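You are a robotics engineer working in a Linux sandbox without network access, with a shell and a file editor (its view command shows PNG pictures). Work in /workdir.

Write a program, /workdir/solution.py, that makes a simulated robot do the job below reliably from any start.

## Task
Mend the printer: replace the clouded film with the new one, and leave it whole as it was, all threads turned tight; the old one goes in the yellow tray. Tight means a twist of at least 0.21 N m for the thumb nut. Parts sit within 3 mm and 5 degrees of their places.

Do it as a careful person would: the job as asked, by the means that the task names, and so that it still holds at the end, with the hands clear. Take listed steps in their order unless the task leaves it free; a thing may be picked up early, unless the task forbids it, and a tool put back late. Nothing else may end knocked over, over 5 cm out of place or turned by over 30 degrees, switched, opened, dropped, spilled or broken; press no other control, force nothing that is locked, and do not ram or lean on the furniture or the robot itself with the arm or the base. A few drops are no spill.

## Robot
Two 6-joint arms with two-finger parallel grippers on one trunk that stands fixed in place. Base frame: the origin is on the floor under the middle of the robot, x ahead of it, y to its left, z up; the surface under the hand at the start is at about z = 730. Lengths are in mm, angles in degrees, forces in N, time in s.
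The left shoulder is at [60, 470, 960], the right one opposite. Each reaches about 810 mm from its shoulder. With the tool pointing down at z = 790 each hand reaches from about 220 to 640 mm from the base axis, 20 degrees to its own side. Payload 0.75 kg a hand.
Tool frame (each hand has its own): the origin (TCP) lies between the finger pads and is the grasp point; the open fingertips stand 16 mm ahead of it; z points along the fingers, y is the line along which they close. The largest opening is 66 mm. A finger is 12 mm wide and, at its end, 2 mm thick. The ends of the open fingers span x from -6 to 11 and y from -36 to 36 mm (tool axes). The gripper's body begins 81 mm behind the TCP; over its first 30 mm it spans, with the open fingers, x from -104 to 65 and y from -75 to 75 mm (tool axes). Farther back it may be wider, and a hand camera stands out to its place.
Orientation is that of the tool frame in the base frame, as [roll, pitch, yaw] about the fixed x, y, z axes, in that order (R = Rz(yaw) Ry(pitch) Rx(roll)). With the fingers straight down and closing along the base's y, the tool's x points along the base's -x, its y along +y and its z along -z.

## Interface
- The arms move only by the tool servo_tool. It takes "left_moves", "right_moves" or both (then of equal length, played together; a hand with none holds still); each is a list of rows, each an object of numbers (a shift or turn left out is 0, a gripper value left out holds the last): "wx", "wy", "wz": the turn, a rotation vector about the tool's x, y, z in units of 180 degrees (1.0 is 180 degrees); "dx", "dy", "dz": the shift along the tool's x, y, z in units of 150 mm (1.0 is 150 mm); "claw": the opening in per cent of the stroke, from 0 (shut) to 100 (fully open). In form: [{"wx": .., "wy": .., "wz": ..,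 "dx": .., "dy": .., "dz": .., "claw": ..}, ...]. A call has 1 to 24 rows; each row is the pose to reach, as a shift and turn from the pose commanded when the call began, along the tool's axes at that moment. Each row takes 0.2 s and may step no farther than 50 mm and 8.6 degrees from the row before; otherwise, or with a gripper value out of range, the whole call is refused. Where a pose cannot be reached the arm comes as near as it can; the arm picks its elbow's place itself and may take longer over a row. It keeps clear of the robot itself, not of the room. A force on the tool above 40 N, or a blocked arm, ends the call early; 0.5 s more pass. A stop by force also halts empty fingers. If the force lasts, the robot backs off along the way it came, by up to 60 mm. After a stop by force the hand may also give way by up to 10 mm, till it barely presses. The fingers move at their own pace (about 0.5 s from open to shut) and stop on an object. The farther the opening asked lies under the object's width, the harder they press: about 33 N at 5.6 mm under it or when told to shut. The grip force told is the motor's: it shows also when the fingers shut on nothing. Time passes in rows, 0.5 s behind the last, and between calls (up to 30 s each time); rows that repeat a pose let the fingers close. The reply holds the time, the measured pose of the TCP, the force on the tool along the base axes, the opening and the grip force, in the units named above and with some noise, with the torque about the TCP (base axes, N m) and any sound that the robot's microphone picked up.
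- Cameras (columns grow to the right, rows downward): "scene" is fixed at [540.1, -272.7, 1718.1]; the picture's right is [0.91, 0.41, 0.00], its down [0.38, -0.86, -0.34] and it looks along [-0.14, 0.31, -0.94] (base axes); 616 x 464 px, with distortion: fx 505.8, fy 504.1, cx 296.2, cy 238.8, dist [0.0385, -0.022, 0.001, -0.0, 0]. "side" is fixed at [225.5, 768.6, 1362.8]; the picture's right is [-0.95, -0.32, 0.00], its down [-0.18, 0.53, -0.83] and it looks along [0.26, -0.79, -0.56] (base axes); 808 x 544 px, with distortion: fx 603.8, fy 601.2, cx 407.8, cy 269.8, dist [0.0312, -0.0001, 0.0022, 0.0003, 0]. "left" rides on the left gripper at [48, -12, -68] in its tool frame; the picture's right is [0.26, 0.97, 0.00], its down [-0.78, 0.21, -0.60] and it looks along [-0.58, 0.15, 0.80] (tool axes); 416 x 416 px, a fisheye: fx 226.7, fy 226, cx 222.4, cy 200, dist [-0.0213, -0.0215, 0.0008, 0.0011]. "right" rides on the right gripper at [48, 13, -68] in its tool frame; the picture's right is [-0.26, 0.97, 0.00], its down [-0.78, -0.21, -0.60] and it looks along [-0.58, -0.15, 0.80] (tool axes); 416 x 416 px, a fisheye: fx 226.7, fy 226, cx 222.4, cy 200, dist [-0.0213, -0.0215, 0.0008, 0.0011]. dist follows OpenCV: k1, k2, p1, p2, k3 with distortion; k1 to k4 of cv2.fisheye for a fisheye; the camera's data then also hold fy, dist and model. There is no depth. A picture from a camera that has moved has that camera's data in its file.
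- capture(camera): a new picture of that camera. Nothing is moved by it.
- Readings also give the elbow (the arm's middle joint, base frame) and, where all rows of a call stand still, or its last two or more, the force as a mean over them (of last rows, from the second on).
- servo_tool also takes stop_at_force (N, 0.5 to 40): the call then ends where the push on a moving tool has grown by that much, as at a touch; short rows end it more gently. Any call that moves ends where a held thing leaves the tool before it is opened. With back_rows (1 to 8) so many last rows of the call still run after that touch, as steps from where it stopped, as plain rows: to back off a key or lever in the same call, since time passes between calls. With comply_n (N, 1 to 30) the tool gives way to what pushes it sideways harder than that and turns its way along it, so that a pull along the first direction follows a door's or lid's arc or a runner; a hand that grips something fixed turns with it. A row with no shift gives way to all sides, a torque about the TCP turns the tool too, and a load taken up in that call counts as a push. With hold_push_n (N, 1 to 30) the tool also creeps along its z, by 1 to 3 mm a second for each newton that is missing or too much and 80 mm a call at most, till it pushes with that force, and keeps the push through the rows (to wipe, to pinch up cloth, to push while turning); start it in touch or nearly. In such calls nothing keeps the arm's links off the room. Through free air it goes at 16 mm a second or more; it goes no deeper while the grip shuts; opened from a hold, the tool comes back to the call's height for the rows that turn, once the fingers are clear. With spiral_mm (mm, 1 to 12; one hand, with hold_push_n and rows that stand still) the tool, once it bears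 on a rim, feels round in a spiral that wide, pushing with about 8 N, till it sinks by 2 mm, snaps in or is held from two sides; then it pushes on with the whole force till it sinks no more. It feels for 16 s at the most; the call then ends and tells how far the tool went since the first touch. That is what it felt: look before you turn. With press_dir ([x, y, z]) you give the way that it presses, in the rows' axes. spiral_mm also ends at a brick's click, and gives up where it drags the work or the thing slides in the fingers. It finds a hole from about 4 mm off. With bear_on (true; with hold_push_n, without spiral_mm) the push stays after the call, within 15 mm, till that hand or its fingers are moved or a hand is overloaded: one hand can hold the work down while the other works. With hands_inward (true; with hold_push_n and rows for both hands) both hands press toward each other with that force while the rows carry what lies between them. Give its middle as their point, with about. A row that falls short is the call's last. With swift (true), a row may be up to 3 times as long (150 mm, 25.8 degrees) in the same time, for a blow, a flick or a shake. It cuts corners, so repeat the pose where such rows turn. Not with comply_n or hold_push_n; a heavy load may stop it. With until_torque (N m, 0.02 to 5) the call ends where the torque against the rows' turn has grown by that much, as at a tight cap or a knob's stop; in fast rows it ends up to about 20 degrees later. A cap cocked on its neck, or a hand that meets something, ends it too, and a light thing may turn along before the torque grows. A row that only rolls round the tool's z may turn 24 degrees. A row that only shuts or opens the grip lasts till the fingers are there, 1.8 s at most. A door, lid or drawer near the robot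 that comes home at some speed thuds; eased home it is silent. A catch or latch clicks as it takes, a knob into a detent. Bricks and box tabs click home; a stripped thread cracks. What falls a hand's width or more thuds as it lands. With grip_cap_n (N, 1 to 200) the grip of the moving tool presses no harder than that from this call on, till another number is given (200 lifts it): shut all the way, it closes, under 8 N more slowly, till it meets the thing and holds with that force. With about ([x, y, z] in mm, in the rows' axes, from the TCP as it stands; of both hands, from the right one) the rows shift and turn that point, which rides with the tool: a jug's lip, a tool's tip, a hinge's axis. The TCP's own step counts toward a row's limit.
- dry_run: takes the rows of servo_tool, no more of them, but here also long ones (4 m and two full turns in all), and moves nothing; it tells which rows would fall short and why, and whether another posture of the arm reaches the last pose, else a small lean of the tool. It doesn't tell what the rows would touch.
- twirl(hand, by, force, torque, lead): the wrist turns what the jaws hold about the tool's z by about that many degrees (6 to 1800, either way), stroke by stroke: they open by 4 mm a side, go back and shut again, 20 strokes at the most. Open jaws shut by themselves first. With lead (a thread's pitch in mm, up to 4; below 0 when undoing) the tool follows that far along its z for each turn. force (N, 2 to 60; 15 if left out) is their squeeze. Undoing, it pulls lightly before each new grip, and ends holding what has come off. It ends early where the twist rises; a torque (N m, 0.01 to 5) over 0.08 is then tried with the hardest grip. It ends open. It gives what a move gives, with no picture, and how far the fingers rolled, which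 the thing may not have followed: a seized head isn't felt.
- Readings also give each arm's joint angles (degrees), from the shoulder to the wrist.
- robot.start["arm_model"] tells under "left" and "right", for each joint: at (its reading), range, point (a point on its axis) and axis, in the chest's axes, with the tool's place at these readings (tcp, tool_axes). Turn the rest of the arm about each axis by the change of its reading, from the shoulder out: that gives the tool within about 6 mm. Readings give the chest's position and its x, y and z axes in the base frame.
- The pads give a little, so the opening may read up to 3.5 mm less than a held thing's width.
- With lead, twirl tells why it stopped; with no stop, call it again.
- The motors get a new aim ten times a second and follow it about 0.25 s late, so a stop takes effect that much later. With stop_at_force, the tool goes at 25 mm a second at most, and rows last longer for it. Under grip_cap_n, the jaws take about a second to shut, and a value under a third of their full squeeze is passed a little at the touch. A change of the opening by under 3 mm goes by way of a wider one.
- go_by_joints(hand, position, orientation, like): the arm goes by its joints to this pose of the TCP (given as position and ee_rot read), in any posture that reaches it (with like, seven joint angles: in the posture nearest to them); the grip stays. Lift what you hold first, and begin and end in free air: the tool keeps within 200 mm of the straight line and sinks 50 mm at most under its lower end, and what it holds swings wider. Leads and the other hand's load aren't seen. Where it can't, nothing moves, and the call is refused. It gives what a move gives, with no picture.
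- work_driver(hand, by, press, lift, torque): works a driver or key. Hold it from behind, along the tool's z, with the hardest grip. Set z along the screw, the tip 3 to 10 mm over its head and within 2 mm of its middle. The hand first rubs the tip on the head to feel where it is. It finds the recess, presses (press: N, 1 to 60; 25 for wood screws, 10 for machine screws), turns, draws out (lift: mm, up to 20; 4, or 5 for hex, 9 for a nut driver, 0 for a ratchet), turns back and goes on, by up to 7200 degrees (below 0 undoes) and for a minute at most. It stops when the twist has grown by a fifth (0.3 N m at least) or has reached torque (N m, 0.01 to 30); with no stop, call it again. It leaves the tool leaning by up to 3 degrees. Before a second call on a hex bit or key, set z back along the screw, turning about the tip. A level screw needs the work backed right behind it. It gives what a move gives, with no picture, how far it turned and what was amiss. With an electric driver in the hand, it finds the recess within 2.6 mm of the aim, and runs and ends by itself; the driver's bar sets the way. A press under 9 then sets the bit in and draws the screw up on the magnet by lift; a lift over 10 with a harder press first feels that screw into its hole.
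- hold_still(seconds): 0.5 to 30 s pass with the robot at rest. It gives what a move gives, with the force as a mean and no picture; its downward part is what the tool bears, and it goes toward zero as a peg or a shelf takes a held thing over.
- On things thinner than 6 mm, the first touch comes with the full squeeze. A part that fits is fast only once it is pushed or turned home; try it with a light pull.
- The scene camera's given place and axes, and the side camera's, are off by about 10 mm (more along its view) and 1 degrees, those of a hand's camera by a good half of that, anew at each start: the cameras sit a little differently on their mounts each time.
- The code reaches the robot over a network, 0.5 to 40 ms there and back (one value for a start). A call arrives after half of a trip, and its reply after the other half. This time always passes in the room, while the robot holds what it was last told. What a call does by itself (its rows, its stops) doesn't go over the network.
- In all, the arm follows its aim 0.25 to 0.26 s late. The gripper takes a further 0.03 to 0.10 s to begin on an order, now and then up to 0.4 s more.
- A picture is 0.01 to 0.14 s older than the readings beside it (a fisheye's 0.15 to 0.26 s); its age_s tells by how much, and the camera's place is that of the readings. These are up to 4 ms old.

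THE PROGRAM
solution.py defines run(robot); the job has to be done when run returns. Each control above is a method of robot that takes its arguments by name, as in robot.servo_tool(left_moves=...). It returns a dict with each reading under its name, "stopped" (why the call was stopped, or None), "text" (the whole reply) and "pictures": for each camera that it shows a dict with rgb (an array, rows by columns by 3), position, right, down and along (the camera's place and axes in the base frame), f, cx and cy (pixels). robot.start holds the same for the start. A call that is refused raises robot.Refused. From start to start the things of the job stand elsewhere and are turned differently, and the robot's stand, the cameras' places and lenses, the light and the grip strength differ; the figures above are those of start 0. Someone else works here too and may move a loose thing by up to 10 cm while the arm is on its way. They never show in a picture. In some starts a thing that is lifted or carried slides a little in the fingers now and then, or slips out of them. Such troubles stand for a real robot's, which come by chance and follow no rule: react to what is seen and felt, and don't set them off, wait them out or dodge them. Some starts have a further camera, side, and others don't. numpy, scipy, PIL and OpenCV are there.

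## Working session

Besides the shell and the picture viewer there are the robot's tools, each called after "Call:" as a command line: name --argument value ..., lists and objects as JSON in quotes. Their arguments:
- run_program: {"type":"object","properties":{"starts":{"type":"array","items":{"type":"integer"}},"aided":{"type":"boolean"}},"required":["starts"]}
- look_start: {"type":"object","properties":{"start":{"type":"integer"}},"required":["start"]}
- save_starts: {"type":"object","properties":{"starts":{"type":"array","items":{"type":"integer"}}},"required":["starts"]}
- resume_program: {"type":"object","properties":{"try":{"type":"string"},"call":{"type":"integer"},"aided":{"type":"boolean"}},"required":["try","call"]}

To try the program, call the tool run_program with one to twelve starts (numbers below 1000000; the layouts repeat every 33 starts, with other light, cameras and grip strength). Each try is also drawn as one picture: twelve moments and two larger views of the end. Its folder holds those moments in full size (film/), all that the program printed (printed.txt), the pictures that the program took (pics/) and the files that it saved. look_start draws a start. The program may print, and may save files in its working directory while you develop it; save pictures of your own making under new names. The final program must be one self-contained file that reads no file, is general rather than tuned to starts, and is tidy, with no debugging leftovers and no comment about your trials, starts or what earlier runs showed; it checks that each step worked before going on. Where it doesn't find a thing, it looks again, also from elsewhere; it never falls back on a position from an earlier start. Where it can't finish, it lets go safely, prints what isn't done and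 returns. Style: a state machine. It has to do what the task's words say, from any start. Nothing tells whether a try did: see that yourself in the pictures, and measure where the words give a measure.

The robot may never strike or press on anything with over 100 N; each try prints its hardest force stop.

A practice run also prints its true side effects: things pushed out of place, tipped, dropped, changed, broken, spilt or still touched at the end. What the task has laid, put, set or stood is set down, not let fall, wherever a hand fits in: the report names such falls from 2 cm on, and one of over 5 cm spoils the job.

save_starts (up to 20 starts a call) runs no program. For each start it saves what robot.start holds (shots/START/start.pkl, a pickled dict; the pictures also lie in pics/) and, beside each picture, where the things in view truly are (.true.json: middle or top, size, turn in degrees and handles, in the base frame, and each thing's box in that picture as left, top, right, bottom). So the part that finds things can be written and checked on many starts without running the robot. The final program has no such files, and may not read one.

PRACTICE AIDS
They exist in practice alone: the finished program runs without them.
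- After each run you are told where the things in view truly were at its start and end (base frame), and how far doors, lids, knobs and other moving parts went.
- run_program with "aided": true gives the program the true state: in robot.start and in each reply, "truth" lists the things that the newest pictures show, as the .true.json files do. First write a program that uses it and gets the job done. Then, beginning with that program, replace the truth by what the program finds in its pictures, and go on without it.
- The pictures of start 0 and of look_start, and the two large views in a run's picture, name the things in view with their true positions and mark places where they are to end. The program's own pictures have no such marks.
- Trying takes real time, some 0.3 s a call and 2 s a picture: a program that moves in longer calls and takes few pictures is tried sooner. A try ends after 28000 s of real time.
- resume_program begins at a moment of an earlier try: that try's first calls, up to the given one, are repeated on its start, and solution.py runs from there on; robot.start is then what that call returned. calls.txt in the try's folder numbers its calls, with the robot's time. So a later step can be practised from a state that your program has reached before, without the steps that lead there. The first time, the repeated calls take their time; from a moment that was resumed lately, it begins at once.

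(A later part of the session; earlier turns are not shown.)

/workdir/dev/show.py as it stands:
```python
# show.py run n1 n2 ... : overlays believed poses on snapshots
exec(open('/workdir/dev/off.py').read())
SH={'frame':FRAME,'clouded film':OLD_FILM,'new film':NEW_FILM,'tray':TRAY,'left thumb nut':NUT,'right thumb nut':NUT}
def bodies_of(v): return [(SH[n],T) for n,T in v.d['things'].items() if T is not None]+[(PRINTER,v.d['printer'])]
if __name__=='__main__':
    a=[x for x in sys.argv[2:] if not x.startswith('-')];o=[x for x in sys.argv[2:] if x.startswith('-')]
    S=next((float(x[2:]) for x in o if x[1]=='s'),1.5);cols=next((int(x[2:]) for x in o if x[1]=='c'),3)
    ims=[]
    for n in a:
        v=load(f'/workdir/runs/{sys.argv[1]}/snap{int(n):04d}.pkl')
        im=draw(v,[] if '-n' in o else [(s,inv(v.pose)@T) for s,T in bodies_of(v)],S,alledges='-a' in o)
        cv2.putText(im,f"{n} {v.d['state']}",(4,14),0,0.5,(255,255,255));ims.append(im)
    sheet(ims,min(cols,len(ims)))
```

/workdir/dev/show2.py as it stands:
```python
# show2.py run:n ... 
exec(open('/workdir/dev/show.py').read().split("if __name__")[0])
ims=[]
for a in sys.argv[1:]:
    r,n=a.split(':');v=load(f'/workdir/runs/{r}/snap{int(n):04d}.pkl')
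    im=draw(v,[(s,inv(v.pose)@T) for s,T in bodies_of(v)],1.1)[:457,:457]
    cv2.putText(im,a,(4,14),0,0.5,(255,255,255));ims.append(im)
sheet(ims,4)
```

```bash
cd /workdir && cat src/60_plan.py src/90_dbg.py
```

```text
# ---------------------------------------------------------------------------
# Choosing grips, places and ways
# ---------------------------------------------------------------------------

HOVER = 50.0
# target is the thing's pose relative to its new parent.
Plan = namedtuple("Plan", "arm grip parent target")
# The arm, lean and range of tool yaws (printer's frame) for turning a nut.
Strokes = namedtuple("Strokes", "arm lean low high")


class Planner:
    """Plans by least cost; a grip or a spot that has not led to the goal before costs more."""

    def __init__(self, world):
        self.world, self.arms = world, world.link.arms
        self.tried = []

    def obstacles(self, *without):
        return self.world.bodies(*without) + [(PLATFORM, shift())] + [(shape, self.world.printer.pose) for shape in BACKDROP]

    def clearance(self, points, obstacles):
        return min(points[:, 2].min() - self.world.table, *[shape.distance(T, points) for shape, T in obstacles])

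    def awkwardness(self, arm, T, opening, obstacles, hover=HOVER):
        """A cost for working at a tool pose; infinite where it is out of reach or blocked."""
        q = arm.joints_for(T)
        if joint_margin(q) < 1 or q[2] < 35 or joint_margin(arm.joints_for(shift(z=hover) @ T)) < -2:
            return np.inf
        points = hand_points(round(opening))
        if self.clearance(apply(T, points), obstacles) < 1:
            return np.inf
        room = self.clearance(apply(T, points[points[:, 2] < -20]), obstacles)
        return np.square(np.maximum([(50 - q[2]) / 10, (15 - joint_margin(q)) / 5, (15 - room) / 5], 0)).sum()

    def lookout(self, arm, point, distance, height, bearing=0, yaw=0):
        """A tool pose from which the hand's camera sees a point, drawn back as far as the arm's reach asks."""
        x, y, _ = point - arm.chain.shoulder
        toward = shift(*point) @ turn_z(np.degrees(np.arctan2(y, x)) - arm.side * bearing)
        for back in range(0, 300, 20):
            T = toward @ shift(-distance - back, 0, height) @ turn_z(arm.side * yaw) @ turn_y(-10 - back / 8) @ DOWN
            if self.awkwardness(arm, T, FULL_OPEN, self.obstacles(), 0) < 3:
                return T
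        raise Trouble(f"the {arm.name} hand finds no place to look from")

    def strokes(self, nut):
        """The widest stroke that the nearer arm can make, leaning no more than it must."""
        seat, obstacles = self.world.printer.pose @ nut.seat, self.obstacles(nut)
        arm = self.world.link.arm_near(seat[:3, 3])
        x, y, _ = apply(inv(seat), arm.chain.shoulder)
        best, best_span = None, 0
        for lean in (0, 10, 20, 30):
            low = None
            for yaw in np.degrees(np.arctan2(-y, -x)) + np.arange(-180, 181, 6):
                T = seat @ nut_grip(yaw, lean).tool
                if arm.joints_for(T)[2] < STIFF_ELBOW + 3 or np.isinf(self.awkwardness(arm, T, 42, obstacles, 25)):
                    low = None
                elif low is None:
                    low = yaw
                elif yaw - low - 1.5 * lean > best_span and yaw - low >= 60:
                    best, best_span = Strokes(arm, lean, low, yaw), yaw - low - 1.5 * lean
            if best_span > 200:
                break
        if best is None:
            raise Trouble(f"no arm can turn the {nut.name}")
        trace('  strokes', best.arm.name, best[1:])  #DBG
        return best

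    def reserved(self, thing):
        """The room on the table that a thing must leave for the steps that follow."""
        film, frame, reserved = self.world.new_film, self.world.frame, []
        if thing is not film:
            reserved.append((ROOM_AT_TAB, film.pose))
        if thing.shape is NUT and frame.mounted:
            plan = self.direct(frame, None, self.holds(frame, frame.pose), frame.pose)
            reserved += [(FRAME, plan.target)] if plan else []
        return reserved

    def spots(self, thing):
        """Poses (with costs) at which a thing could be set down on the free mat."""
        bare = cv2.morphologyEx(np.uint8(self.world.bare), cv2.MORPH_CLOSE, np.ones((3, 3))) > 0
        if thing.parent is None:
            bare |= room_in(~footprint([(thing.shape, thing.pose)])) < 15
        room = room_in(bare & ~footprint(self.obstacles(thing) + self.reserved(thing)))
        off_mat = room_in(~self.world.mat)
        centres = GRID[::3, ::5][room[::3, ::5] > 20]
        home, spots = (self.world.printer.pose @ thing.seat)[:2, 3], []
        area = np.unique(np.concatenate([thing.shape.points * (f, f, 0) for f in (1, 0.6, 0.2)]), axis=0)
        for yaw in range(0, 360, 30):
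            turn = turn_z(yaw_of(self.world.printer.pose) + yaw)
            cells = (centres[:, None] + apply(turn, area)[:, :2] - GRID[0, 0]) / CELL
            cells = tuple(np.clip(cells.round().astype(int), 0, np.array(room.shape) - 1).T)
            for centre, gap, overhang in zip(centres, room[cells].min(0), off_mat[cells].max(0)):
                if gap > 8:
                    cost = norm(centre - home) / 60 + max(35 - gap, 0) / 8 + min(overhang, 30) / 5
                    cost += sum(2 for plan in self.tried if norm(plan.target[:2, 3] - centre) < 30)
                    spots.append((cost, shift(*centre, self.world.table) @ turn))
        return sorted(spots, key=lambda spot: spot[0])

    def holds(self, thing, T):
        """The ways (cost, arm, grip) to take a thing that lies at T."""
        obstacles = self.obstacles(thing) + [(thing.shape, T)]
        holds = [(grip.cost + sum(2 for plan in self.tried if plan.grip is grip)
                  + self.awkwardness(arm, T @ grip.tool, grip.width + 14, obstacles), arm, grip)
                 for arm in self.arms for grip in thing.grips]
        return sorted((hold for hold in holds if hold[0] < np.inf), key=lambda hold: hold[0])

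    def direct(self, thing, parent, holds, start, accept=None, rest=np.eye(4)):
        """The best plan that brings a thing from a start to a parent (None for the table) with one of these holds."""
        holds = [hold for hold in holds if sets_down(rest @ hold[2].tool)][:12 if accept else None]
        if not holds:
            return None
        if parent is None:
            targets = [(cost, spot @ rest) for cost, spot in self.spots(thing)]
        elif parent is self.world.tray:
            targets = [(0, turn_z(yaw) @ shift(15, 0, 4)) for yaw in (0, 180)]
        elif thing.shape is NUT:
            strokes = self.strokes(thing)
            for _, arm, grip in holds:
                target = nut_grip(strokes.high - 3, strokes.lean).tool @ inv(grip.tool)
                if arm is strokes.arm and tilt_of(target) < 5:
                    return Plan(arm, grip, parent, thing.seat @ turn_z(yaw_of(target)))
            return None
        else:
            targets = [(0, thing.seat @ rest)]
        obstacles, best, best_cost = self.obstacles(thing), None, np.inf
        for target_cost, target in targets:
            T = target if parent is None else parent.pose @ target
            for hold_cost, arm, grip in holds:
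                if target_cost + hold_cost >= best_cost:
                    break
                cost = target_cost + hold_cost + abs(arm.joints_for(T @ grip.tool) - arm.joints_for(start @ grip.tool))[5] / 90
                if cost < best_cost:
                    cost += self.awkwardness(arm, T @ grip.tool, grip.width + 12, obstacles)
                if cost < best_cost:
                    if accept and not accept(T):
                        break
                    best, best_cost = Plan(arm, grip, parent, target), cost
        return best

    def plan(self, thing, parent):
        """A plan that brings a thing to a parent, or else to where it can be taken with a better grip."""
        def leads_to(goal):
            return lambda T: self.direct(thing, goal, self.holds(thing, T), T)

        if thing.parent in self.arms:
            holds = [(0, thing.parent, Grip(inv(thing.local), thing.parent.width, 0))]
        else:
            holds = self.holds(thing, thing.pose)
        ways = [(parent, None, shift()), (None, leads_to(parent), shift()), (parent, None, turn_z(thing.period))]
        if thing.shape is NUT:
            ways += product([None], (leads_to(None), None), NUT_ON_ITS_SIDE)
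        elif thing is self.world.old_film and not self.world.new_film.mounted:
            ways.append((self.world.printer, None, shift()))
        for goal, accept, rest in ways:
            plan = self.direct(thing, goal, holds, thing.pose, accept, rest)
            if plan:
                self.tried += [plan] * (goal is not parent)
                trace('  plan', thing.name, plan.arm.name, 'yaw', round(yaw_of(plan.grip.tool @ DOWN)), 'lean', round(np.degrees(np.arcsin(-plan.grip.tool[2, 0]))), type(plan.parent).__name__, plan.target[:3, 3], round(yaw_of(plan.target)), 'tilts', round(tilt_of(thing.pose)), round(tilt_of(plan.target)), 'tool', round(tilt_of(thing.pose @ plan.grip.tool @ DOWN)))  #DBG
                return plan
        raise Trouble(f"there is no way to move the {thing.name}")

    def route(self, arm, goal, opening):
        """Joint angles, row by row, on the lowest clear way: straight, or along a lane nearer to the robot."""
        load = self.world.held_by(arm)
        points, obstacles = hand_points(round(opening)), self.obstacles(load)
        if load:
            points = np.r_[points, apply(load.local, load.shape.points)]
        ends = [arm.pose, goal]
        gaps = [self.clearance(apply(T, points), obstacles) for T in ends]

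        def clear(q):
            T = arm.pose_at(q)
            need = min(20, *[min(gap - 2, 4) + 0.5 * norm((T - end)[:2, 3]) for gap, end in zip(gaps, ends)])
            return self.clearance(apply(T, points), obstacles) >= need

        lanes = [np.inf, min(T[0, 3] for T in ends), *(self.world.printer.pose[0, 3] - (90, 130))]
        for level, lane in product(self.world.table + np.arange(60, 400, 20), lanes):
            up, down = ([shift(z=share * max(level - T[2, 3], 0)) @ T for share in (0.2, 0.5, 1)] for T in ends)
            detour = [shift(x=lane - T[0, 3]) @ T for T in (up[-1], down[-1]) if T[0, 3] > lane]
            corners = [arm.drawn_in(T) for T in up + detour + down[::-1]]
            corners = [arm.q, *np.clip(corners, JOINT_LOW - 2, JOINT_HIGH + 2), arm.joints_for(goal)]
            path = arm.through(corners, *((30, 8) if load else (55, 16)))
            if all(map(clear, [*path, *(path[1:] + path[:-1]) / 2])):
                trace('  route', arm.name, round(level), len(detour), len(path), np.round(gaps))  #DBG
                return path
        raise Trouble(f"the {arm.name} arm finds no clear way")


def snap(world, view):  #DBG
    if LOG.get('f'): pickle.dump(dict(tint=world.link.tints.get(view.camera), pic=view.picture, cam=view.camera, pose=view.pose, free=np.packbits(view.free > 0), state=LOG.get('state'), printer=world.printer.pose, things={t.name: t.pose for t in world.things}, arms={a.name: (a.q, a.error, a.mount, a.width) for a in world.link.arms}, truth=LOG.get('truth')), open(f'snap{view.n:04d}.pkl', 'wb'))  #DBG
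def versus(world, thing, T):  #DBG
    name = {'frame': 'vat frame', 'tray': 'yellow tray'}.get(thing.name, 'thumb nut' if 'nut' in thing.name else thing.name)  #DBG
    c = apply(T, (thing.shape.low + thing.shape.high) / 2)  #DBG
    ts = [t for t in LOG.get('truth') or [] if t['name'] == name and 'centre' in t]  #DBG
    if not ts: return ''  #DBG
    t = min(ts, key=lambda t: norm(c - t['centre']))  #DBG
    return 'err %s %.0f tilt %s' % (np.round(c - t['centre'], 1), (yaw_of(T) - 90 - t['yaw'] + thing.period / 2) % thing.period - thing.period / 2, t['tilt'])  #DBG
CLASSES = 'Job Link Arm Chain World Printer Thing Planner Grip Shape Plan Strokes'.split()  #DBG
SHARED = 'NUT FRAME OLD_FILM NEW_FILM TRAY NUT_GRIPS FRAME_GRIPS FILM_GRIPS'.split()  #DBG
def dev_drop(arm, path):  #DBG
    job = LOG.get('job'); load = job and job.world.held_by(arm)  #DBG
    if not load or LOG.get('dropping') or not globals().get('DROPS'): return  #DBG
    rng = LOG.setdefault('rng', np.random.default_rng(int(abs(arm.link.robot.start['pictures']['scene']['f']) * 1000)))  #DBG
    key = load.name + (' on' if job.goal is job.world.printer else ' off')  #DBG
    if key not in DROPS: return  #DBG
    d = LOG.setdefault('drops', {}).setdefault(key, dict(left=rng.uniform(25, 50) if rng.random() < 0.5 else rng.uniform(50, 260)))  #DBG
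    if d['left'] < 0: return  #DBG
    last = arm.pose  #DBG
    for i, q in enumerate(path):  #DBG
        T = arm.pose_at(q); d['left'] -= norm((T - last)[:3, 3]); last = T  #DBG
        if d['left'] < 0:  #DBG
            LOG['dropping'] = True; arm.drive(path[:i + 1], free=False); trace('DROP', key, (inv(job.world.printer.pose) @ load.pose)[:3, 3])  #DBG
            arm.set_opening(arm.width + 5, rest=1); arm.set_opening(0); LOG['dropping'] = False  #DBG
            raise Trouble('test drop')  #DBG
def checkpoint(job, state):  #DBG
    LOG['job'] = job  #DBG
    LOG['state'] = state.__name__ + (' ' + job.thing.name if job.thing else '')  #DBG
    trace('STATE', LOG['state'], 'cpu %.0f' % time.process_time())  #DBG
    if not LOG.get('f'): return  #DBG
    class P(pickle.Pickler):  #DBG
        def persistent_id(self, o):  #DBG
            if o is job.link.robot: return 'robot'  #DBG
            if o is job.link.reading: return 'reading'  #DBG
            return next((n for n in CLASSES + SHARED if globals()[n] is o), None)  #DBG
    with open('job%04d.pkl' % LOG['calls'], 'wb') as f: P(f).dump((job, state.__name__, LOG['calls']))  #DBG
    pickle.dump(LOG.get('moves'), open('moves.pkl', 'wb'))  #DBG
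def load_job(path, robot):  #DBG
    reading = dict(robot.start)  #DBG
    class U(pickle.Unpickler):  #DBG
        def persistent_load(self, n): return robot if n == 'robot' else reading if n == 'reading' else globals()[n]  #DBG
    j = U(open(path, 'rb')).load()  #DBG
    for t in j[0].world.things: t.__dict__ = {**Thing('', t.shape, 1).__dict__, **t.__dict__}  #DBG
    j[0].link.__dict__.setdefault('tints', {c: np.ones(3, np.float32) for c in ('left', 'right', 'scene')})  #DBG
    j[0].planner.__dict__.setdefault('tried', [])  #DBG
    return j  #DBG
def dev_run(robot):  #DBG
    LOG['f'] = open('log.txt', 'w')  #DBG
    if not globals().get('RESUME'): return False  #DBG
    job, state, LOG['calls'] = min((load_job('/workdir/runs/' + p, robot) for p in RESUME.split()), key=lambda j: sum(norm(a.q - np.delete(a.get('joint angles'), 2)) for a in j[0].link.arms))  #DBG
    job.planner.__dict__.setdefault("tried", []); job.troubles.clear()  #DBG
    job.run(getattr(job, state))  #DBG
    return True  #DBG
```

```bash
cd /workdir && cat dev/around.sh; grep -n "TROUBLE\|^== \|^state\|checkpoint" runs/032_start205/log.txt | head -40; ls runs/032_start205 | head -50
```

```text
#!/bin/bash
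# around.sh RUN [before] [after]: log lines around troubles
grep -B${2:-12} -A${3:-2} TROUBLE /workdir/runs/$1/log.txt | cut -c1-190
80:[66 119s] TROUBLE test drop
204:[182 321s] TROUBLE test drop
230:[204 352s] TROUBLE the frame does not come free
241:[209 358s] TROUBLE stopped in row 4 (right hand): the force on the tool passed its limit at 40 N (the readings are from after the stop); the commanded pose is now the measured one
252:[215 366s] TROUBLE stopped in row 4 (right hand): the force on the tool passed its limit at 40 N (the readings are from after the stop); the commanded pose is now the measured one
262:[221 373s] TROUBLE stopped in row 4 (right hand): the force on the tool passed its limit at 40 N (the readings are from after the stop); the commanded pose is now the measured one
272:[227 380s] TROUBLE stopped in row 3 (right hand): the force on the tool passed its limit at 40 N (the readings are from after the stop); the commanded pose is now the measured one
311:[252 418s] TROUBLE the clouded film has moved
461:[376 591s] TROUBLE test drop
566:[461 740s] TROUBLE test drop
calls.txt
film
film.png
job0000.pkl
job0012.pkl
job0013.pkl
job0020.pkl
job0027.pkl
job0028.pkl
job0063.pkl
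job0066.pkl
job0070.pkl
job0071.pkl
job0075.pkl
job0076.pkl
job0179.pkl
job0182.pkl
job0186.pkl
job0187.pkl
job0191.pkl
job0192.pkl
job0204.pkl
job0208.pkl
job0209.pkl
job0214.pkl
job0215.pkl
job0220.pkl
job0221.pkl
job0226.pkl
job0227.pkl
job0232.pkl
job0243.pkl
job0244.pkl
job0248.pkl
job0249.pkl
job0252.pkl
job0256.pkl
job0257.pkl
job0270.pkl
job0285.pkl
job0286.pkl
job0298.pkl
job0304.pkl
job0319.pkl
job0320.pkl
job0328.pkl
job0348.pkl
job0364.pkl
job0365.pkl
job0373.pkl
```

```bash
cd /workdir && sed -n 180,320p runs/032_start205/log.txt | cut -c1-220
```

```text
[160 288s]   look right q 0.95 264 [ 0.25 -0.02  0.09  0.05 -0.   -0.08]
[160 288s]   measure right thumb nut q 0.99 83 [ 0.52  0.42 -0.17 -0.12  0.09  0.55] err [6.3 0.9 1. ] 2 tilt 0
[162 290s]    settled 2 [-0.92  0.33  0.09  0.01 -0.11  0.28]
[163 291s]   grip 26.2 33.1
[164 294s]    turned 119 to 2042 z 37.8 [-20.2, -19.2, 0.8] [0.26, -0.4, -0.11] 26.2 [ 0.08  0.18 -0.72] 122.0
[166 298s]   look right q 0.98 275 [-0.17  0.11 -0.48 -0.01  0.07 -0.08]
[166 298s]   measure right thumb nut q 0.99 84 [ 0.13 -0.68 -0.08  0.09  0.07 -0.12] err [7.3 0.9 0.3] 2 tilt 0
[168 300s]    settled 2 [-0.25  0.35  0.25  0.03 -0.07 -0.21]
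[169 300s]   grip 26.2 33.6
[170 304s]    turned 121 to 2163 z 38.1 [-23.0, -20.3, 0.1] [0.31, -0.22, -0.15] 26.2 [-0.18 -0.14 -0.36] 121.8
[172 308s]   look right q 0.96 280 [-0.25 -0.29  0.12 -0.07  0.01  0.02]
[172 308s]   measure right thumb nut q 1.00 86 [-0.34  0.16  0.24 -0.   -0.1   2.02] err [6.6 0.9 0.9] 4 tilt 0
[172 308s]    settled 0 [-0.95  0.57  1.23 -0.36 -0.42 -2.  ]
[173 309s]   grip 26.2 33.0
[174 312s]    turned 117 to 2280 z 38.7 [-19.2, -18.4, 0.1] [0.2, -0.37, -0.13] 26.2 [-0.38  0.71 -1.24] 119.6
[175 313s]    slide 4.0 lag -0.9 [ 0.64 -0.31] [9.2, 9.4, -6.3]
[176 314s]    slide 8.0 lag 1.3 [-0.34 -0.33] [8.0, 5.8, -1.9]
[177 315s]    slide 12.0 lag -0.8 [-0.18 -0.48] [-1.6, -0.3, -8.2]
[179 316s]   look right q 0.91 235 [-0.02  0.9   0.34  0.26 -0.36 -0.41]
[179 316s]   measure right thumb nut q 1.00 50 [ 0.6   0.89  0.03  0.61 -1.07 -0.17] err [7.1 1.1 0.9] 2 tilt 1
[179 316s]   plan right thumb nut right yaw -17 lean 19 NoneType [456.   -90.   730.82] 120 tilts 1 0 tool 19
[179 316s] STATE set_down right thumb nut cpu 26
[179 316s]   route right 791 2 15 [20. 30.]
[180 319s] DROP right thumb nut off [-129.36 -150.73  -13.07]
[182 321s] TROUBLE test drop
[182 321s] STATE recover right thumb nut cpu 26
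[186 325s] STATE decide right thumb nut cpu 26
[187 325s]   search scene left thumb nut q 1.00 17 [286.19 163.58 728.34] 117 tilt 3 err [ 6.8  0.9 -1.7] 8 tilt 0
[187 325s]   search scene tray q 0.82 72 [410.01 327.66 730.85] 90 tilt 0 err [5.  2.7 0.8] -90 tilt 0
[187 325s] STATE find right thumb nut cpu 27
[187 325s]   route right 791 0 14 [19. 30.]
[189 329s]   search scene right thumb nut q 1.00 16 [310.59 -78.09 730.82] 120 tilt 0 err [ 6.6 -0.1  0.8] -0 tilt 0
[189 329s]   route right 791 0 10 [30. 30.]
[191 333s]   look right q 0.94 230 [-0.11  1.38 -0.36 -0.26 -0.05 -0.34]
[191 333s]   search right right thumb nut q 1.00 44 [311.03 -75.59 730.16] 118 tilt 2 err [6.8 2.1 0.2] -2 tilt 0
[191 333s] STATE decide right thumb nut cpu 28
[192 333s]   search scene left thumb nut q 1.00 17 [286.23 163.57 728.34] 117 tilt 3 err [ 6.8  0.9 -1.7] 8 tilt 0
[192 333s]   search scene right thumb nut q 1.00 15 [311.09 -77.74 730.16] 118 tilt 2 err [ 6.9 -0.1  0.2] -2 tilt 0
[192 333s]   search scene tray q 0.82 72 [410.06 327.68 730.87] 90 tilt 0 err [5.1 2.7 0.9] -90 tilt 0
[192 333s] STATE pick frame cpu 29
[192 333s]   plan frame right yaw 90 lean 20 NoneType [ 555.   -150.    730.84] 0 tilts 0 0 tool 20
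[192 333s]   route right 791 0 7 [30. 29.]
[194 338s]   look right q 0.87 386 [ 0.64  0.14  0.17  0.19  0.12 -0.18]
[196 341s]   look right q 0.90 353 [-0.22 -0.03  0.13  0.18  0.23 -0.01]
[199 344s]    settled 2 [ 0.15  0.6   0.49  0.17 -0.11 -0.2 ]
[200 345s]   grip 8.4 32.9
[201 347s]    slide 10.8 lag 2.7 [-0.27 -0.32] [10.5, 15.2, -8.3]
[202 348s]    slide 21.6 lag 7.9 [-0.92 -0.5 ] [4.7, 9.4, -15.1]
[203 350s]    slide 32.4 lag 10.4 [-1.53 -1.29] [12.7, 18.8, -15.1]
[204 352s]    slide 43.2 lag 18.5 [-2.4  -2.61] [2.6, 5.3, -22.4]
[204 352s] TROUBLE the frame does not come free
[204 352s] STATE recover frame cpu 30
[207 354s]   look right q 0.61 60 [-2.46 -1.72 -1.67 -0.51  0.37  0.27]
[207 354s]   measure frame q 0.80 130 [-0.71  1.21 -4.   -3.66  1.79  1.27] err [8.2 2.3 2.4] -1 tilt 8
[208 354s]   search scene left thumb nut q 1.00 17 [286.22 163.57 728.34] 117 tilt 3 err [ 6.8  0.9 -1.7] 8 tilt 0
[208 354s]   search scene right thumb nut q 1.00 10 [311.11 -78.01 730.16] 118 tilt 2 err [ 6.9 -0.3  0.2] -2 tilt 0
[208 354s]   search scene tray q 0.81 71 [409.96 328.18 729.23] 90 tilt 0 err [ 5.   3.2 -0.8] -90 tilt 0
[208 354s]   plan frame right yaw 89 lean 24 NoneType [ 555.   -180.    730.99] 0 tilts 7 0 tool 18
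[208 354s] STATE set_down frame cpu 33
[208 354s]   route right 891 2 23 [ 1. 30.]
[209 358s]   reply servo_tool ['stopped in row 4 (right hand): the force on the tool passed its limit at 40 N (the readings are from after the stop); the commanded pose is now the measured one']
[209 358s] TROUBLE stopped in row 4 (right hand): the force on the tool passed its limit at 40 N (the readings are from after the stop); the commanded pose is now the measured one
[209 358s] STATE recover frame cpu 33
[213 361s]   look right q 0.12 9 [-1.53  1.66  0.28  0.09  0.01  0.23]
[213 361s]   measure frame q 0.75 139 [ 0.09  0.01  0.25  2.44  0.93 -0.69] err [7.3 1.7 2. ] -1 tilt 10
[214 361s]   search scene left thumb nut q 1.00 17 [286.23 163.58 728.34] 117 tilt 3 err [ 6.8  0.9 -1.7] 8 tilt 0
[214 361s]   search scene right thumb nut NOT FOUND
[214 361s]   search scene tray q 0.81 71 [409.93 328.17 729.23] 90 tilt 0 err [ 4.9  3.2 -0.8] -90 tilt 0
[214 361s]   plan frame right yaw 90 lean 21 NoneType [ 555.   -150.    730.99] 0 tilts 9 0 tool 14
[214 361s] STATE set_down frame cpu 36
[214 361s]   route right 891 1 18 [ 1. 22.]
[215 366s]   reply servo_tool ['stopped in row 4 (right hand): the force on the tool passed its limit at 40 N (the readings are from after the stop); the commanded pose is now the measured one']
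[215 366s] TROUBLE stopped in row 4 (right hand): the force on the tool passed its limit at 40 N (the readings are from after the stop); the commanded pose is now the measured one
[215 366s] STATE recover frame cpu 36
[219 368s]   look right q 0.06 2 [ 1.6  -1.68 -0.28 -0.1  -0.03 -0.22]
[219 368s]   measure frame q 0.79 148 [ 0.53  0.36  1.79  1.63 -1.69 -0.33] err [7.3 2.4 1.6] -0 tilt 11
[220 368s]   search scene left thumb nut q 1.00 17 [286.16 163.59 728.34] 117 tilt 3 err [ 6.8  0.9 -1.7] 8 tilt 0
[220 368s]   search scene tray q 0.81 71 [409.93 328.18 729.22] 90 tilt 0 err [ 4.9  3.2 -0.8] -90 tilt 0
[220 368s]   plan frame right yaw 90 lean 20 NoneType [ 609.   -150.    730.99] -30 tilts 11 0 tool 13
[220 368s] STATE set_down frame cpu 39
[220 368s]   route right 891 1 18 [ 3. 30.]
[221 373s]   reply servo_tool ['stopped in row 4 (right hand): the force on the tool passed its limit at 40 N (the readings are from after the stop); the commanded pose is now the measured one']
[221 373s] TROUBLE stopped in row 4 (right hand): the force on the tool passed its limit at 40 N (the readings are from after the stop); the commanded pose is now the measured one
[221 373s] STATE recover frame cpu 39
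[225 376s]   look right q 0.19 5 [ 2.26 -2.15 -0.26 -0.14 -0.07 -0.28]
[225 376s]   measure frame q 0.77 147 [-0.28  0.54 -0.6  -0.18  0.55  0.07] err [6.1 2.3 0.5] -1 tilt 15
[226 376s]   search scene left thumb nut q 1.00 17 [286.22 163.56 728.34] 117 tilt 3 err [ 6.8  0.9 -1.7] 8 tilt 0
[226 376s]   search scene tray q 0.82 72 [409.8  327.57 731.01] 90 tilt 0 err [4.8 2.6 1. ] -90 tilt 0
[226 376s]   plan frame right yaw 90 lean 20 NoneType [ 609.   -120.    730.99] -30 tilts 15 0 tool 11
[226 376s] STATE set_down frame cpu 42
[226 376s]   route right 891 1 18 [ 3. 30.]
[227 380s]   reply servo_tool ['stopped in row 3 (right hand): the force on the tool passed its limit at 40 N (the readings are from after the stop); the commanded pose is now the measured one']
[227 380s] TROUBLE stopped in row 3 (right hand): the force on the tool passed its limit at 40 N (the readings are from after the stop); the commanded pose is now the measured one
[227 380s] STATE recover frame cpu 42
[231 383s]   look right q 0.08 5 [-0.94  1.41  0.36  0.11  0.    0.16]
[231 383s]   measure frame q 0.77 154 [-0.11  0.78  0.93  0.97 -0.84  0.5 ] err [6.7 1.5 1.3] -1 tilt 14
[232 383s]   search scene left thumb nut q 1.00 17 [286.2  163.61 728.34] 117 tilt 3 err [ 6.8  0.9 -1.7] 8 tilt 0
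[232 383s]   search scene tray q 0.82 72 [409.92 327.57 731.01] 90 tilt 0 err [4.9 2.6 1. ] -90 tilt 0
[232 383s]   plan frame right yaw 89 lean 19 NoneType [ 555.   -180.    730.99] 0 tilts 14 0 tool 11
[232 383s] STATE set_down frame cpu 45
[232 383s]   route right 851 2 20 [25. 30.]
[234 391s]   look right q 0.16 6 [-4.16  0.27 -0.91 -0.11 -0.02  0.34]
[234 391s]   measure frame q 0.93 196 [-0.14 -0.18  0.47  0.23  0.34 -0.26] err [5.2 0.6 2.2] 1 tilt 1
[236 393s]    slide -4.5 lag -1.2 [0.18 0.23] [2.5, 1.6, 3.3]
[237 394s]    slide -9.1 lag -0.4 [-0.53  0.  ] [-14.7, -7.3, 5.0]
[238 394s]    slide -13.6 lag 2.6 [0.93 0.93] [-4.9, -2.3, 10.7]
[239 396s]    slide -18.1 lag 7.4 [2.23 1.36] [-6.6, -3.5, 13.3]
[243 399s]   look right q 0.20 12 [ 0.23  1.67  2.34  0.29 -0.23 -0.3 ]
[243 399s]   search right frame q 0.96 287 [ 557.45 -180.48  730.99] -1 tilt 0 err [5.6 0.5 1. ] 0 tilt 0
[243 399s] STATE decide frame cpu 45
[244 399s]   search scene left thumb nut q 1.00 17 [286.21 163.48 728.34] 117 tilt 3 err [ 6.8  0.8 -1.7] 8 tilt 0
[244 399s]   search scene new film q 1.00 111 [ 391.83 -180.45  729.19] 81 tilt 0 err [ 7.2 -0.3 -0.8] -0 tilt 0
[244 399s]   search scene tray q 0.82 72 [409.98 327.58 731.01] 90 tilt 0 err [5.  2.6 1. ] -90 tilt 0
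[244 399s] STATE find right thumb nut cpu 47
[244 399s]   route right 791 0 12 [30. 30.]
[246 404s]   search scene right thumb nut q 1.00 16 [310.57 -78.15 730.99] 120 tilt 0 err [ 6.6 -0.1  1. ] -0 tilt 0
[246 404s]   route right 791 0 10 [30. 30.]
[248 408s]   look right q 0.14 36 [-1.87  0.21 -0.66 -0.22 -0.1   0.27]
[248 408s]   search right right thumb nut q 1.00 44 [311.23 -75.38 730.72] 118 tilt 2 err [6.9 2.5 0.7] -2 tilt 0
[248 408s] STATE decide right thumb nut cpu 49
[249 408s]   search scene left thumb nut q 1.00 17 [286.19 163.57 728.34] 117 tilt 3 err [ 6.8  0.9 -1.7] 8 tilt 0
[249 408s]   search scene right thumb nut q 1.00 13 [311.32 -77.9  730.72] 118 tilt 2 err [ 7.  -0.1  0.7] -2 tilt 0
[249 408s]   search scene frame q 0.83 115 [ 558.95 -181.47  730.99] -1 tilt 0 err [ 7.1 -0.5  1. ] 0 tilt 0
[249 408s]   search scene tray q 0.82 72 [409.87 327.51 731.01] 90 tilt 0 err [4.9 2.5 1. ] -90 tilt 0
[249 408s] STATE pick clouded film cpu 50
[249 408s]   plan clouded film left yaw -90 lean 0 Thing [15.  0.  4.] 0 tilts 0 0 tool 0
[249 408s]   route right 791 0 12 [30. 30.]
[250 414s]   route left 791 0 10 [30. 30.]
[252 418s]   look left q 0.01 3 [ 2.    0.1   0.42 -0.05 -0.12  0.06]
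[252 418s]   look left q 0.06 21 [ -0.22 -18.36   0.16  -0.02  -0.07   4.17]
[252 418s]   look left q 0.91 299 [-25.21 -41.83   1.43  -0.97  -0.73  13.66]
[252 418s] TROUBLE the clouded film has moved
[252 418s] STATE recover clouded film cpu 52
[256 425s] STATE decide clouded film cpu 52
[257 425s]   search scene left thumb nut q 1.00 8 [286.21 163.88 728.34] 117 tilt 3 err [ 6.8  1.2 -1.7] 8 tilt 0
[257 425s]   search scene right thumb nut q 1.00 18 [311.12 -77.85 730.72] 118 tilt 2 err [ 6.7 -0.   0.7] -2 tilt 0
[257 425s]   search scene frame q 0.84 116 [ 559.03 -181.52  730.99] -1 tilt 0 err [ 7.1 -0.5  1. ] 0 tilt 0
[257 425s]   search scene new film q 1.00 113 [ 391.84 -180.39  729.19] 81 tilt 0 err [ 7.2 -0.3 -0.8] -0 tilt 0
[257 425s] STATE pick clouded film cpu 54
[257 425s]   plan clouded film left yaw 90 lean -10 Thing [15.  0.  4.] 0 tilts 0 0 tool 10
[257 425s]   route left 791 0 15 [30. 30.]
```

```bash
cd /workdir && cat src/10_geom.py src/20_shapes.py
```

```text
from collections import Counter, namedtuple
from contextlib import suppress
from functools import lru_cache
from itertools import chain, product

import cv2
import numpy as np
from scipy.spatial.transform import Rotation
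import pickle, time, sys  #DBG
np.set_printoptions(precision=2, suppress=True, linewidth=250)  #DBG
LOG = {'calls': 0, 'n': 0, 't': 0}  #DBG
def trace(*a): print('[%d %.0fs]' % (LOG['calls'], LOG['t']), *a, file=LOG.get('f') or sys.stdout, flush=True)  #DBG

# ---------------------------------------------------------------------------
# Poses (4 x 4 matrices, mm and degrees)
# ---------------------------------------------------------------------------


def pose(rotation, position):
    T = np.eye(4)
    T[:3, :3], T[:3, 3] = rotation, position
    return T


def inv(T):
    return pose(T[:3, :3].T, -T[:3, :3].T @ T[:3, 3])


def apply(T, points):
    return np.asarray(points, float) @ T[:3, :3].T + T[:3, 3]


def twist(x):
    """The pose for a shift x[:3] and a rotation vector x[3:]."""
    return pose(cv2.Rodrigues(np.radians(np.array(x[3:], float)))[0], x[:3])


def untwist(T):
    return np.r_[T[:3, 3], Rotation.from_matrix(T[:3, :3]).as_rotvec(degrees=True)]


def shift(x=0.0, y=0.0, z=0.0):
    return pose(np.eye(3), (x, y, z))


def turn_x(angle):
    return twist([0, 0, 0, angle, 0, 0])


def turn_y(angle):
    return twist([0, 0, 0, 0, angle, 0])


def turn_z(angle):
    return twist([0, 0, 0, 0, 0, angle])


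def wrap(angle):
    return (angle + 180) % 360 - 180


def norm(v):
    return np.linalg.norm(v, axis=-1)


def lean_of(T):
    """The level rotation vector that tips the vertical into T's z axis."""
    z = T[:3, 2]
    side = np.hypot(z[0], z[1])
    return np.array([-z[1], z[0], 0]) * np.degrees(np.arctan2(side, z[2])) / max(side, 1e-9)


def leaned(lean):
    return twist(np.r_[0, 0, 0, lean])


def tilt_of(T):
    return np.degrees(np.arccos(np.clip(T[2, 2], -1, 1)))


def yaw_of(T):
    return np.degrees(np.arctan2(T[1, 0] - T[0, 1], T[0, 0] + T[1, 1]))


def levelled(T, z=None):
    return shift(T[0, 3], T[1, 3], T[2, 3] if z is None else z) @ turn_z(yaw_of(T))


def slopes(function, size, step=0.01):
    """The Jacobian at zero of a function of a vector."""
    at_zero = function(np.zeros(size))
    return np.array([function(d) - at_zero for d in np.eye(size) * step]).T / step


def block(xs, ys, zs):
    return np.array([(x, y, z) for x in xs for y in ys for z in zs], float)


DOWN = turn_y(180)

# ---------------------------------------------------------------------------
# Arm kinematics
# ---------------------------------------------------------------------------

UPPER_ARM, UPPER_BEND, FOREARM, HAND = 305.85, 11.23, 300.0, 199.7
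JOINT_LOW = np.array([-170, -100, 24, -150, 12, -171])
JOINT_HIGH = np.array([170, 66, 172, 150, 122, 171])


def joint_margin(q):
    return min((q - JOINT_LOW).min(), (JOINT_HIGH - q).min())


class Chain:
    """Waist, shoulder, elbow and a three-joint wrist."""

    def __init__(self, shoulder, sense):
        self.shoulder, self.sense = np.array(shoulder, float), sense

    def forward(self, q):
        s = self.sense
        return (shift(*self.shoulder) @ turn_z(s * q[0]) @ turn_y(q[1] + UPPER_BEND) @ shift(z=UPPER_ARM)
                @ turn_y(q[2] - UPPER_BEND) @ shift(z=FOREARM)
                @ turn_z(s * q[3]) @ turn_y(q[4]) @ turn_z(s * q[5]) @ shift(z=HAND))

    def inverse(self, T):
        x, y, z = T[:3, 3] - HAND * T[:3, 2] - self.shoulder
        cosine = (x * x + y * y + z * z - UPPER_ARM ** 2 - FOREARM ** 2) / (2 * UPPER_ARM * FOREARM)
        elbow = np.arccos(np.clip(cosine, -1, 1))
        upper = (np.arctan2(np.hypot(x, y), z)
                 - np.arctan2(FOREARM * np.sin(elbow), UPPER_ARM + FOREARM * np.cos(elbow)))
        waist, upper, elbow = np.degrees([np.arctan2(y, x), upper, elbow])
        R = (turn_z(waist) @ turn_y(upper + elbow))[:3, :3].T @ T[:3, :3]
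        a, b, c = np.degrees([np.arctan2(R[1, 2], R[0, 2]), np.arccos(np.clip(R[2, 2], -1, 1)),
                              np.arctan2(R[2, 1], -R[2, 0])])
        s = self.sense
        return np.array([s * waist, upper - UPPER_BEND, elbow + UPPER_BEND, s * a, b, s * c])


# ---------------------------------------------------------------------------
# Shapes of the things. The printer's frame has its origin on the deck midway
# between the studs, x toward the tower and y along the studs; each part has
# its origin in the middle of its underside and the same axes when mounted.
# ---------------------------------------------------------------------------

OTHER, RED, BLUE, BLACK, CREAM, STEEL, WHITE, GREEN, YELLOW, HOLE, UNSURE = range(11)


class Shape:
    """A body made of upright prisms: (outline, bottom, top, material)."""

    def __init__(self, *prisms):
        self.prisms = prisms
        normals, offsets, first, edges = [], [], [], []
        for outline, bottom, top, _ in prisms:
            along = np.roll(outline, -1, 0) - outline
            outward = np.c_[along[:, 1], -along[:, 0]] / norm(along)[:, None]
            first.append(len(normals))
            normals += [(a, b, 0) for a, b in outward] + [(0, 0, 1), (0, 0, -1)]
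            offsets += list((outward * outline).sum(1)) + [top, -bottom]
            low, high = (np.c_[outline, np.full(len(outline), z)] for z in (bottom, top))
            edges += [np.stack(ends, 1) for ends in
                      ((low, np.roll(low, -1, 0)), (high, np.roll(high, -1, 0)), (low, high))]
        self.normals, self.offsets, self.first = np.array(normals, float), np.array(offsets, float), first
        self.edges = np.concatenate(edges)
        self.materials = np.array([p[3] for p in prisms])
        self.hulls = [np.concatenate([np.c_[p[0], np.full(len(p[0]), z)] for z in p[1:3]]) for p in prisms]
        self.points = dotted(self.edges, 12)
        self.low, self.high = self.points.min(0), self.points.max(0)
        self.middle = (self.low + self.high) / 2

    def hulls_of(self, material):
        return [hull for hull, m in zip(self.hulls, self.materials) if m == material]

    def tipped(self, tilt, bearing):
        """Its pose when tipped toward a bearing, with its middle over the same spot and its lowest point at z = 0."""
        T = turn_z(bearing) @ turn_y(tilt) @ turn_z(-bearing)
        return shift(*(self.middle - apply(T, self.middle))[:2], -apply(T, self.points)[:, 2].min()) @ T

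    def cast(self, T, rays):
        """Distance and material that camera rays meet, with the body at T in the camera's frame."""
        rate = rays @ T[:3, :3] @ self.normals.T
        rate[np.abs(rate) < 1e-9] = 1e-9
        t = (self.offsets - self.normals @ inv(T)[:3, 3]) / rate
        enter = np.maximum.reduceat(np.where(rate < 0, t, -np.inf), self.first, 1)
        leave = np.minimum.reduceat(np.where(rate > 0, t, np.inf), self.first, 1)
        enter[(enter > leave) | (enter < 0)] = np.inf
        return enter.min(1), np.where(np.isfinite(enter.min(1)), self.materials[enter.argmin(1)], OTHER)

    def distance(self, T, points, most=30.0):
        """A lower bound of the points' distance from the body at T (negative inside), up to most."""
        points = apply(inv(T), points)
        points = points[((points > self.low - most) & (points < self.high + most)).all(1)]
        if not len(points):
            return most
        return np.maximum.reduceat(points @ self.normals.T - self.offsets, self.first, 1).min()


def dotted(edges, gap):
    """Points along edges, at most gap apart."""
    points = np.concatenate([np.linspace(a, b, int(norm(b - a) / gap) + 2) for a, b in edges])
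    return np.unique(points.round(1), axis=0)


def box(x0, x1, y0, y1, bottom, top, material):
    return np.array([(x0, y0), (x1, y0), (x1, y1), (x0, y1)], float), bottom, top, material


def disc(x, y, radius, bottom, top, material, sides=12):
    a = np.arange(sides) * 2 * np.pi / sides
    return np.c_[x + radius * np.cos(a), y + radius * np.sin(a)], bottom, top, material


def ring(x_out, y_out, x_in, y_in, *rest):
    return [box(-x_out, -x_in, -y_out, y_out, *rest), box(x_in, x_out, -y_out, y_out, *rest),
            box(-x_in, x_in, y_in, y_out, *rest), box(-x_in, x_in, -y_out, -y_in, *rest)]


TABLE, DECK, STUD_Y, STUD_TOP, FILM_TOP, FRAME_TOP = 730.0, 60.0, 86.0, 42.0, 6.0, 32.0
TAB = Shape(box(-68, -48, -16.7, 16.7, 0, 20, BLUE))
CARRIER = [*ring(48, 98, 38, 64, 1.8, 6, BLUE), *ring(48, 98, 44, 72, 0, 1.8, BLUE), *TAB.prisms]
NEW_FILM = Shape(*CARRIER)
OLD_FILM = Shape(*CARRIER, box(-38, 38, -64, 64, 0, 1.8, CREAM))
FRAME = Shape(*ring(46.8, 73.9, 38.7, 64.4, 0, 26, BLACK),
              box(-13.9, 13.9, 73.9, 98, 0, 26, BLACK), box(-13.9, 13.9, -98, -73.9, 0, 26, BLACK),
              *[disc(0, y, 4, 25, 26.02, HOLE) for y in (-STUD_Y, STUD_Y)])
NUT = Shape(disc(0, 0, 14, 5, 20, RED), disc(0, 0, 9, 0, 5, YELLOW), disc(0, 0, 3.1, -0.02, 20.02, BLACK))
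FLATS = range(15, 360, 30)
NUT_ON_ITS_SIDE = [NUT.tipped(90, flat) for flat in FLATS]
TRAY = Shape(*ring(78.5, 118.5, 74, 114, 0, 24, YELLOW), box(-74, 74, -114, 114, 0, 4, YELLOW))
PRINTER = Shape(box(-70.5, 114.3, -104, 104, -3, 0, STEEL), box(-72, 116.7, -106, 106, -58, -3, WHITE),
                box(92.5, 111.2, -21.6, 21.6, 0, 155, BLACK),
                box(76, 94, -18, 18, 118, 148, UNSURE), box(86, 94, -6, 6, 0, 155, UNSURE),
                *[disc(0, y, 3.2, 0, STUD_TOP, UNSURE, 6) for y in (-STUD_Y, STUD_Y)])
SCREEN = Shape(box(-35, 35, -61.5, 61.5, -1, 0.2, BLACK))
# Space to keep out of: the robot's platform (base frame), and the leaflet and all else behind the printer.
PLATFORM = Shape(box(-200, 178, -800, 800, 600, 836, UNSURE))
BACKDROP = [Shape(box(150, 600, -70, 800, -60, 210, UNSURE)), Shape(box(300, 600, -800, -70, -60, 210, UNSURE))]
ROOM_AT_TAB = Shape(box(-90, -48, -20, 20, 0, 20, UNSURE))

# One finger in the tool's frame, with y counted from its pad: cross-sections
# (z, x from, x to, y from, y to) and three straight edges of its outline.
FINGER = np.array([(16, -0.5, 8.5, 0, 2.5), (-25, -15.5, 16, 4, 22.5), (-36, -19, 20, 5, 23),
                   (-40.5, -21, 24, 5.5, 40.5), (-54.5, -25, 22.5, 7, 33), (-80, -20, 14, 8.5, 33)])
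FINGER_EDGES = np.array([[(2.47, -0.15, 16.69), (-3.02, 0.16, 14.11)],
                         [(-4.18, 0.76, 8.14), (-24.36, 6.48, -48.52)],
                         [(9.40, 4.24, 11.46), (15.72, 17.61, -19.11)]])


# The rest of the hand: the fingers' rail, the camera, the housing opposite to it and the wrist.
HAND_BLOCKS = [block((-30, 35), (-75, 75), (-125, -79)), block((30, 68), (-28, 28), (-100, -58)),
               block((-102, -30), (-21, 21), (-135, -96)), block((-112, -100), (-21, 21), (-135, -108)),
               block((-32, 32), (-36, 36), (-230, -125))]


def finger_hulls(width):
    corners = np.array([[(x, y + width / 2, s[0]) for x in s[1:3] for y in s[3:]] for s in FINGER])
    return [corners[i:i + 2].reshape(-1, 3) * (1, side, 1) for side in (-1, 1) for i in range(len(FINGER) - 1)]


@lru_cache
def hand_points(width):
    """Points on the edges of the hand, for keeping it clear of things."""
    pairs = [(i, i | bit) for i in range(8) for bit in (1, 2, 4) if not i & bit]
    return dotted([(h[i], h[j]) for h in finger_hulls(width) + HAND_BLOCKS for i, j in pairs], 12)
```

```bash
cd /workdir && cat dev/lifts.py; for b in 027 028 029 030 031 032; do python3 dev/lifts.py $b; done 2>&1 | cut -c1-200
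```

```text
import re,glob,sys
for b in sys.argv[1:]:
  for f in sorted(glob.glob(f'/workdir/runs/{b}*/log.txt')):
    t=open(f).read();out=[]
    for seg in t.split('STATE ')[1:]:
        if seg.startswith('pick frame') and 'slide' in seg:
            p=re.search(r'plan frame (\w+) yaw (-?\d+) lean (-?\d+)',seg)
            l=re.findall(r'slide (\S+) lag (\S+) \[(.*?)\]',seg)
            out.append(f"{p[1][0]}{p[2]} L{p[3]} "+' '.join(x[1] for x in l))
    if out: print(f.split('/')[-2],' | '.join(out))
029_start600 r-90 L0 2.1 3.1 3.0 3.3 1.2
029_start601 l-90 L0 4.7 3.7 4.5 4.7 3.6
029_start602 r90 L0 7.4 9.3 | r90 L10 4.4 3.1 2.5 9.3 | r90 L0 3.1 4.7 2.2 5.1 6.2
029_start603 r90 L0 1.6 3.3 4.5 2.8 3.6
029_start604 r90 L0 6.0 5.7 5.2 2.2 5.5
029_start605 r90 L10 6.3 5.8 5.7 4.9 3.3
029_start606 r90 L0 4.9 4.5 1.9 5.6 1.0
029_start607 r-90 L0 2.2 2.4 3.0 2.9 2.2
029_start608 r90 L0 6.0 5.9 4.2 5.7 4.8
029_start609 r-90 L0 4.1 5.8 5.9 6.5 4.6
029_start610 r-90 L0 2.1 2.4 3.7 3.6 2.6
029_start611 r90 L0 2.4 4.9 8.4 | r90 L10 5.1 5.5 4.9 5.3 3.5
030_start198 l-90 L10 5.0 1.2 4.6 | r90 L0 2.5 6.1 5.9 3.0 4.0
030_start199 r-90 L0 3.3 1.8 3.8 | r90 L0 2.1 2.8 2.5 2.5 0.3
030_start200 r90 L0 4.8 3.8 4.2 4.1 3.2 | r90 L0 1.9 2.1 1.6 2.3 2.5
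030_start201 r90 L0 2.1 3.5 -0.4 1.4 2.1 | r-90 L10 1.2 1.5 1.6 0.6 2.2
030_start202 r90 L0 4.2 3.3 4.8 4.5 2.7 | r90 L10 3.8 4.7 5.2 3.5 2.2
030_start203 r90 L0 5.1 | r-90 L-10 2.5 2.7 1.5 2.1 1.7
031_start204 r0 L0 2.8 0.9 2.0 2.1 2.4
031_start205 l180 L0 4.6 3.3 3.9 2.4 3.2 | l0 L0 2.0 1.9 2.5 1.7 0.9 | l0 L0 0.5 2.1 1.7 2.3 2.5 | l0 L0 2.2 2.7 3.7 2.2 1.6 | l0 L0 2.2 0.7 2.3 2.9 1.8 | l0 L0 2.0 2.8 3.1 2.0 2.2 | l0 L0 1.0 1.3 1.1
031_start206 r0 L0 6.3 7.9 6.6 7.1 5.6
031_start208 r180 L0 6.1 3.5 7.5 4.9 5.4
032_start205 r90 L20 2.7 7.9 10.4 18.5
032_start208 r90 L0 5.1 5.4 4.8 3.0 -0.4
032_start210 r90 L0 6.7 3.3 6.7 1.3 4.9
032_start211 r-90 L0 2.8 3.4 2.5 2.1 3.4
```

```bash
cd /workdir && export OMP_NUM_THREADS=1 OPENBLAS_NUM_THREADS=1; python3 dev/show2.py 032_start205:196 032_start205:207 032_start205:213 032_start205:219 2>&1 | tail -3
```

```text
(no output)
```

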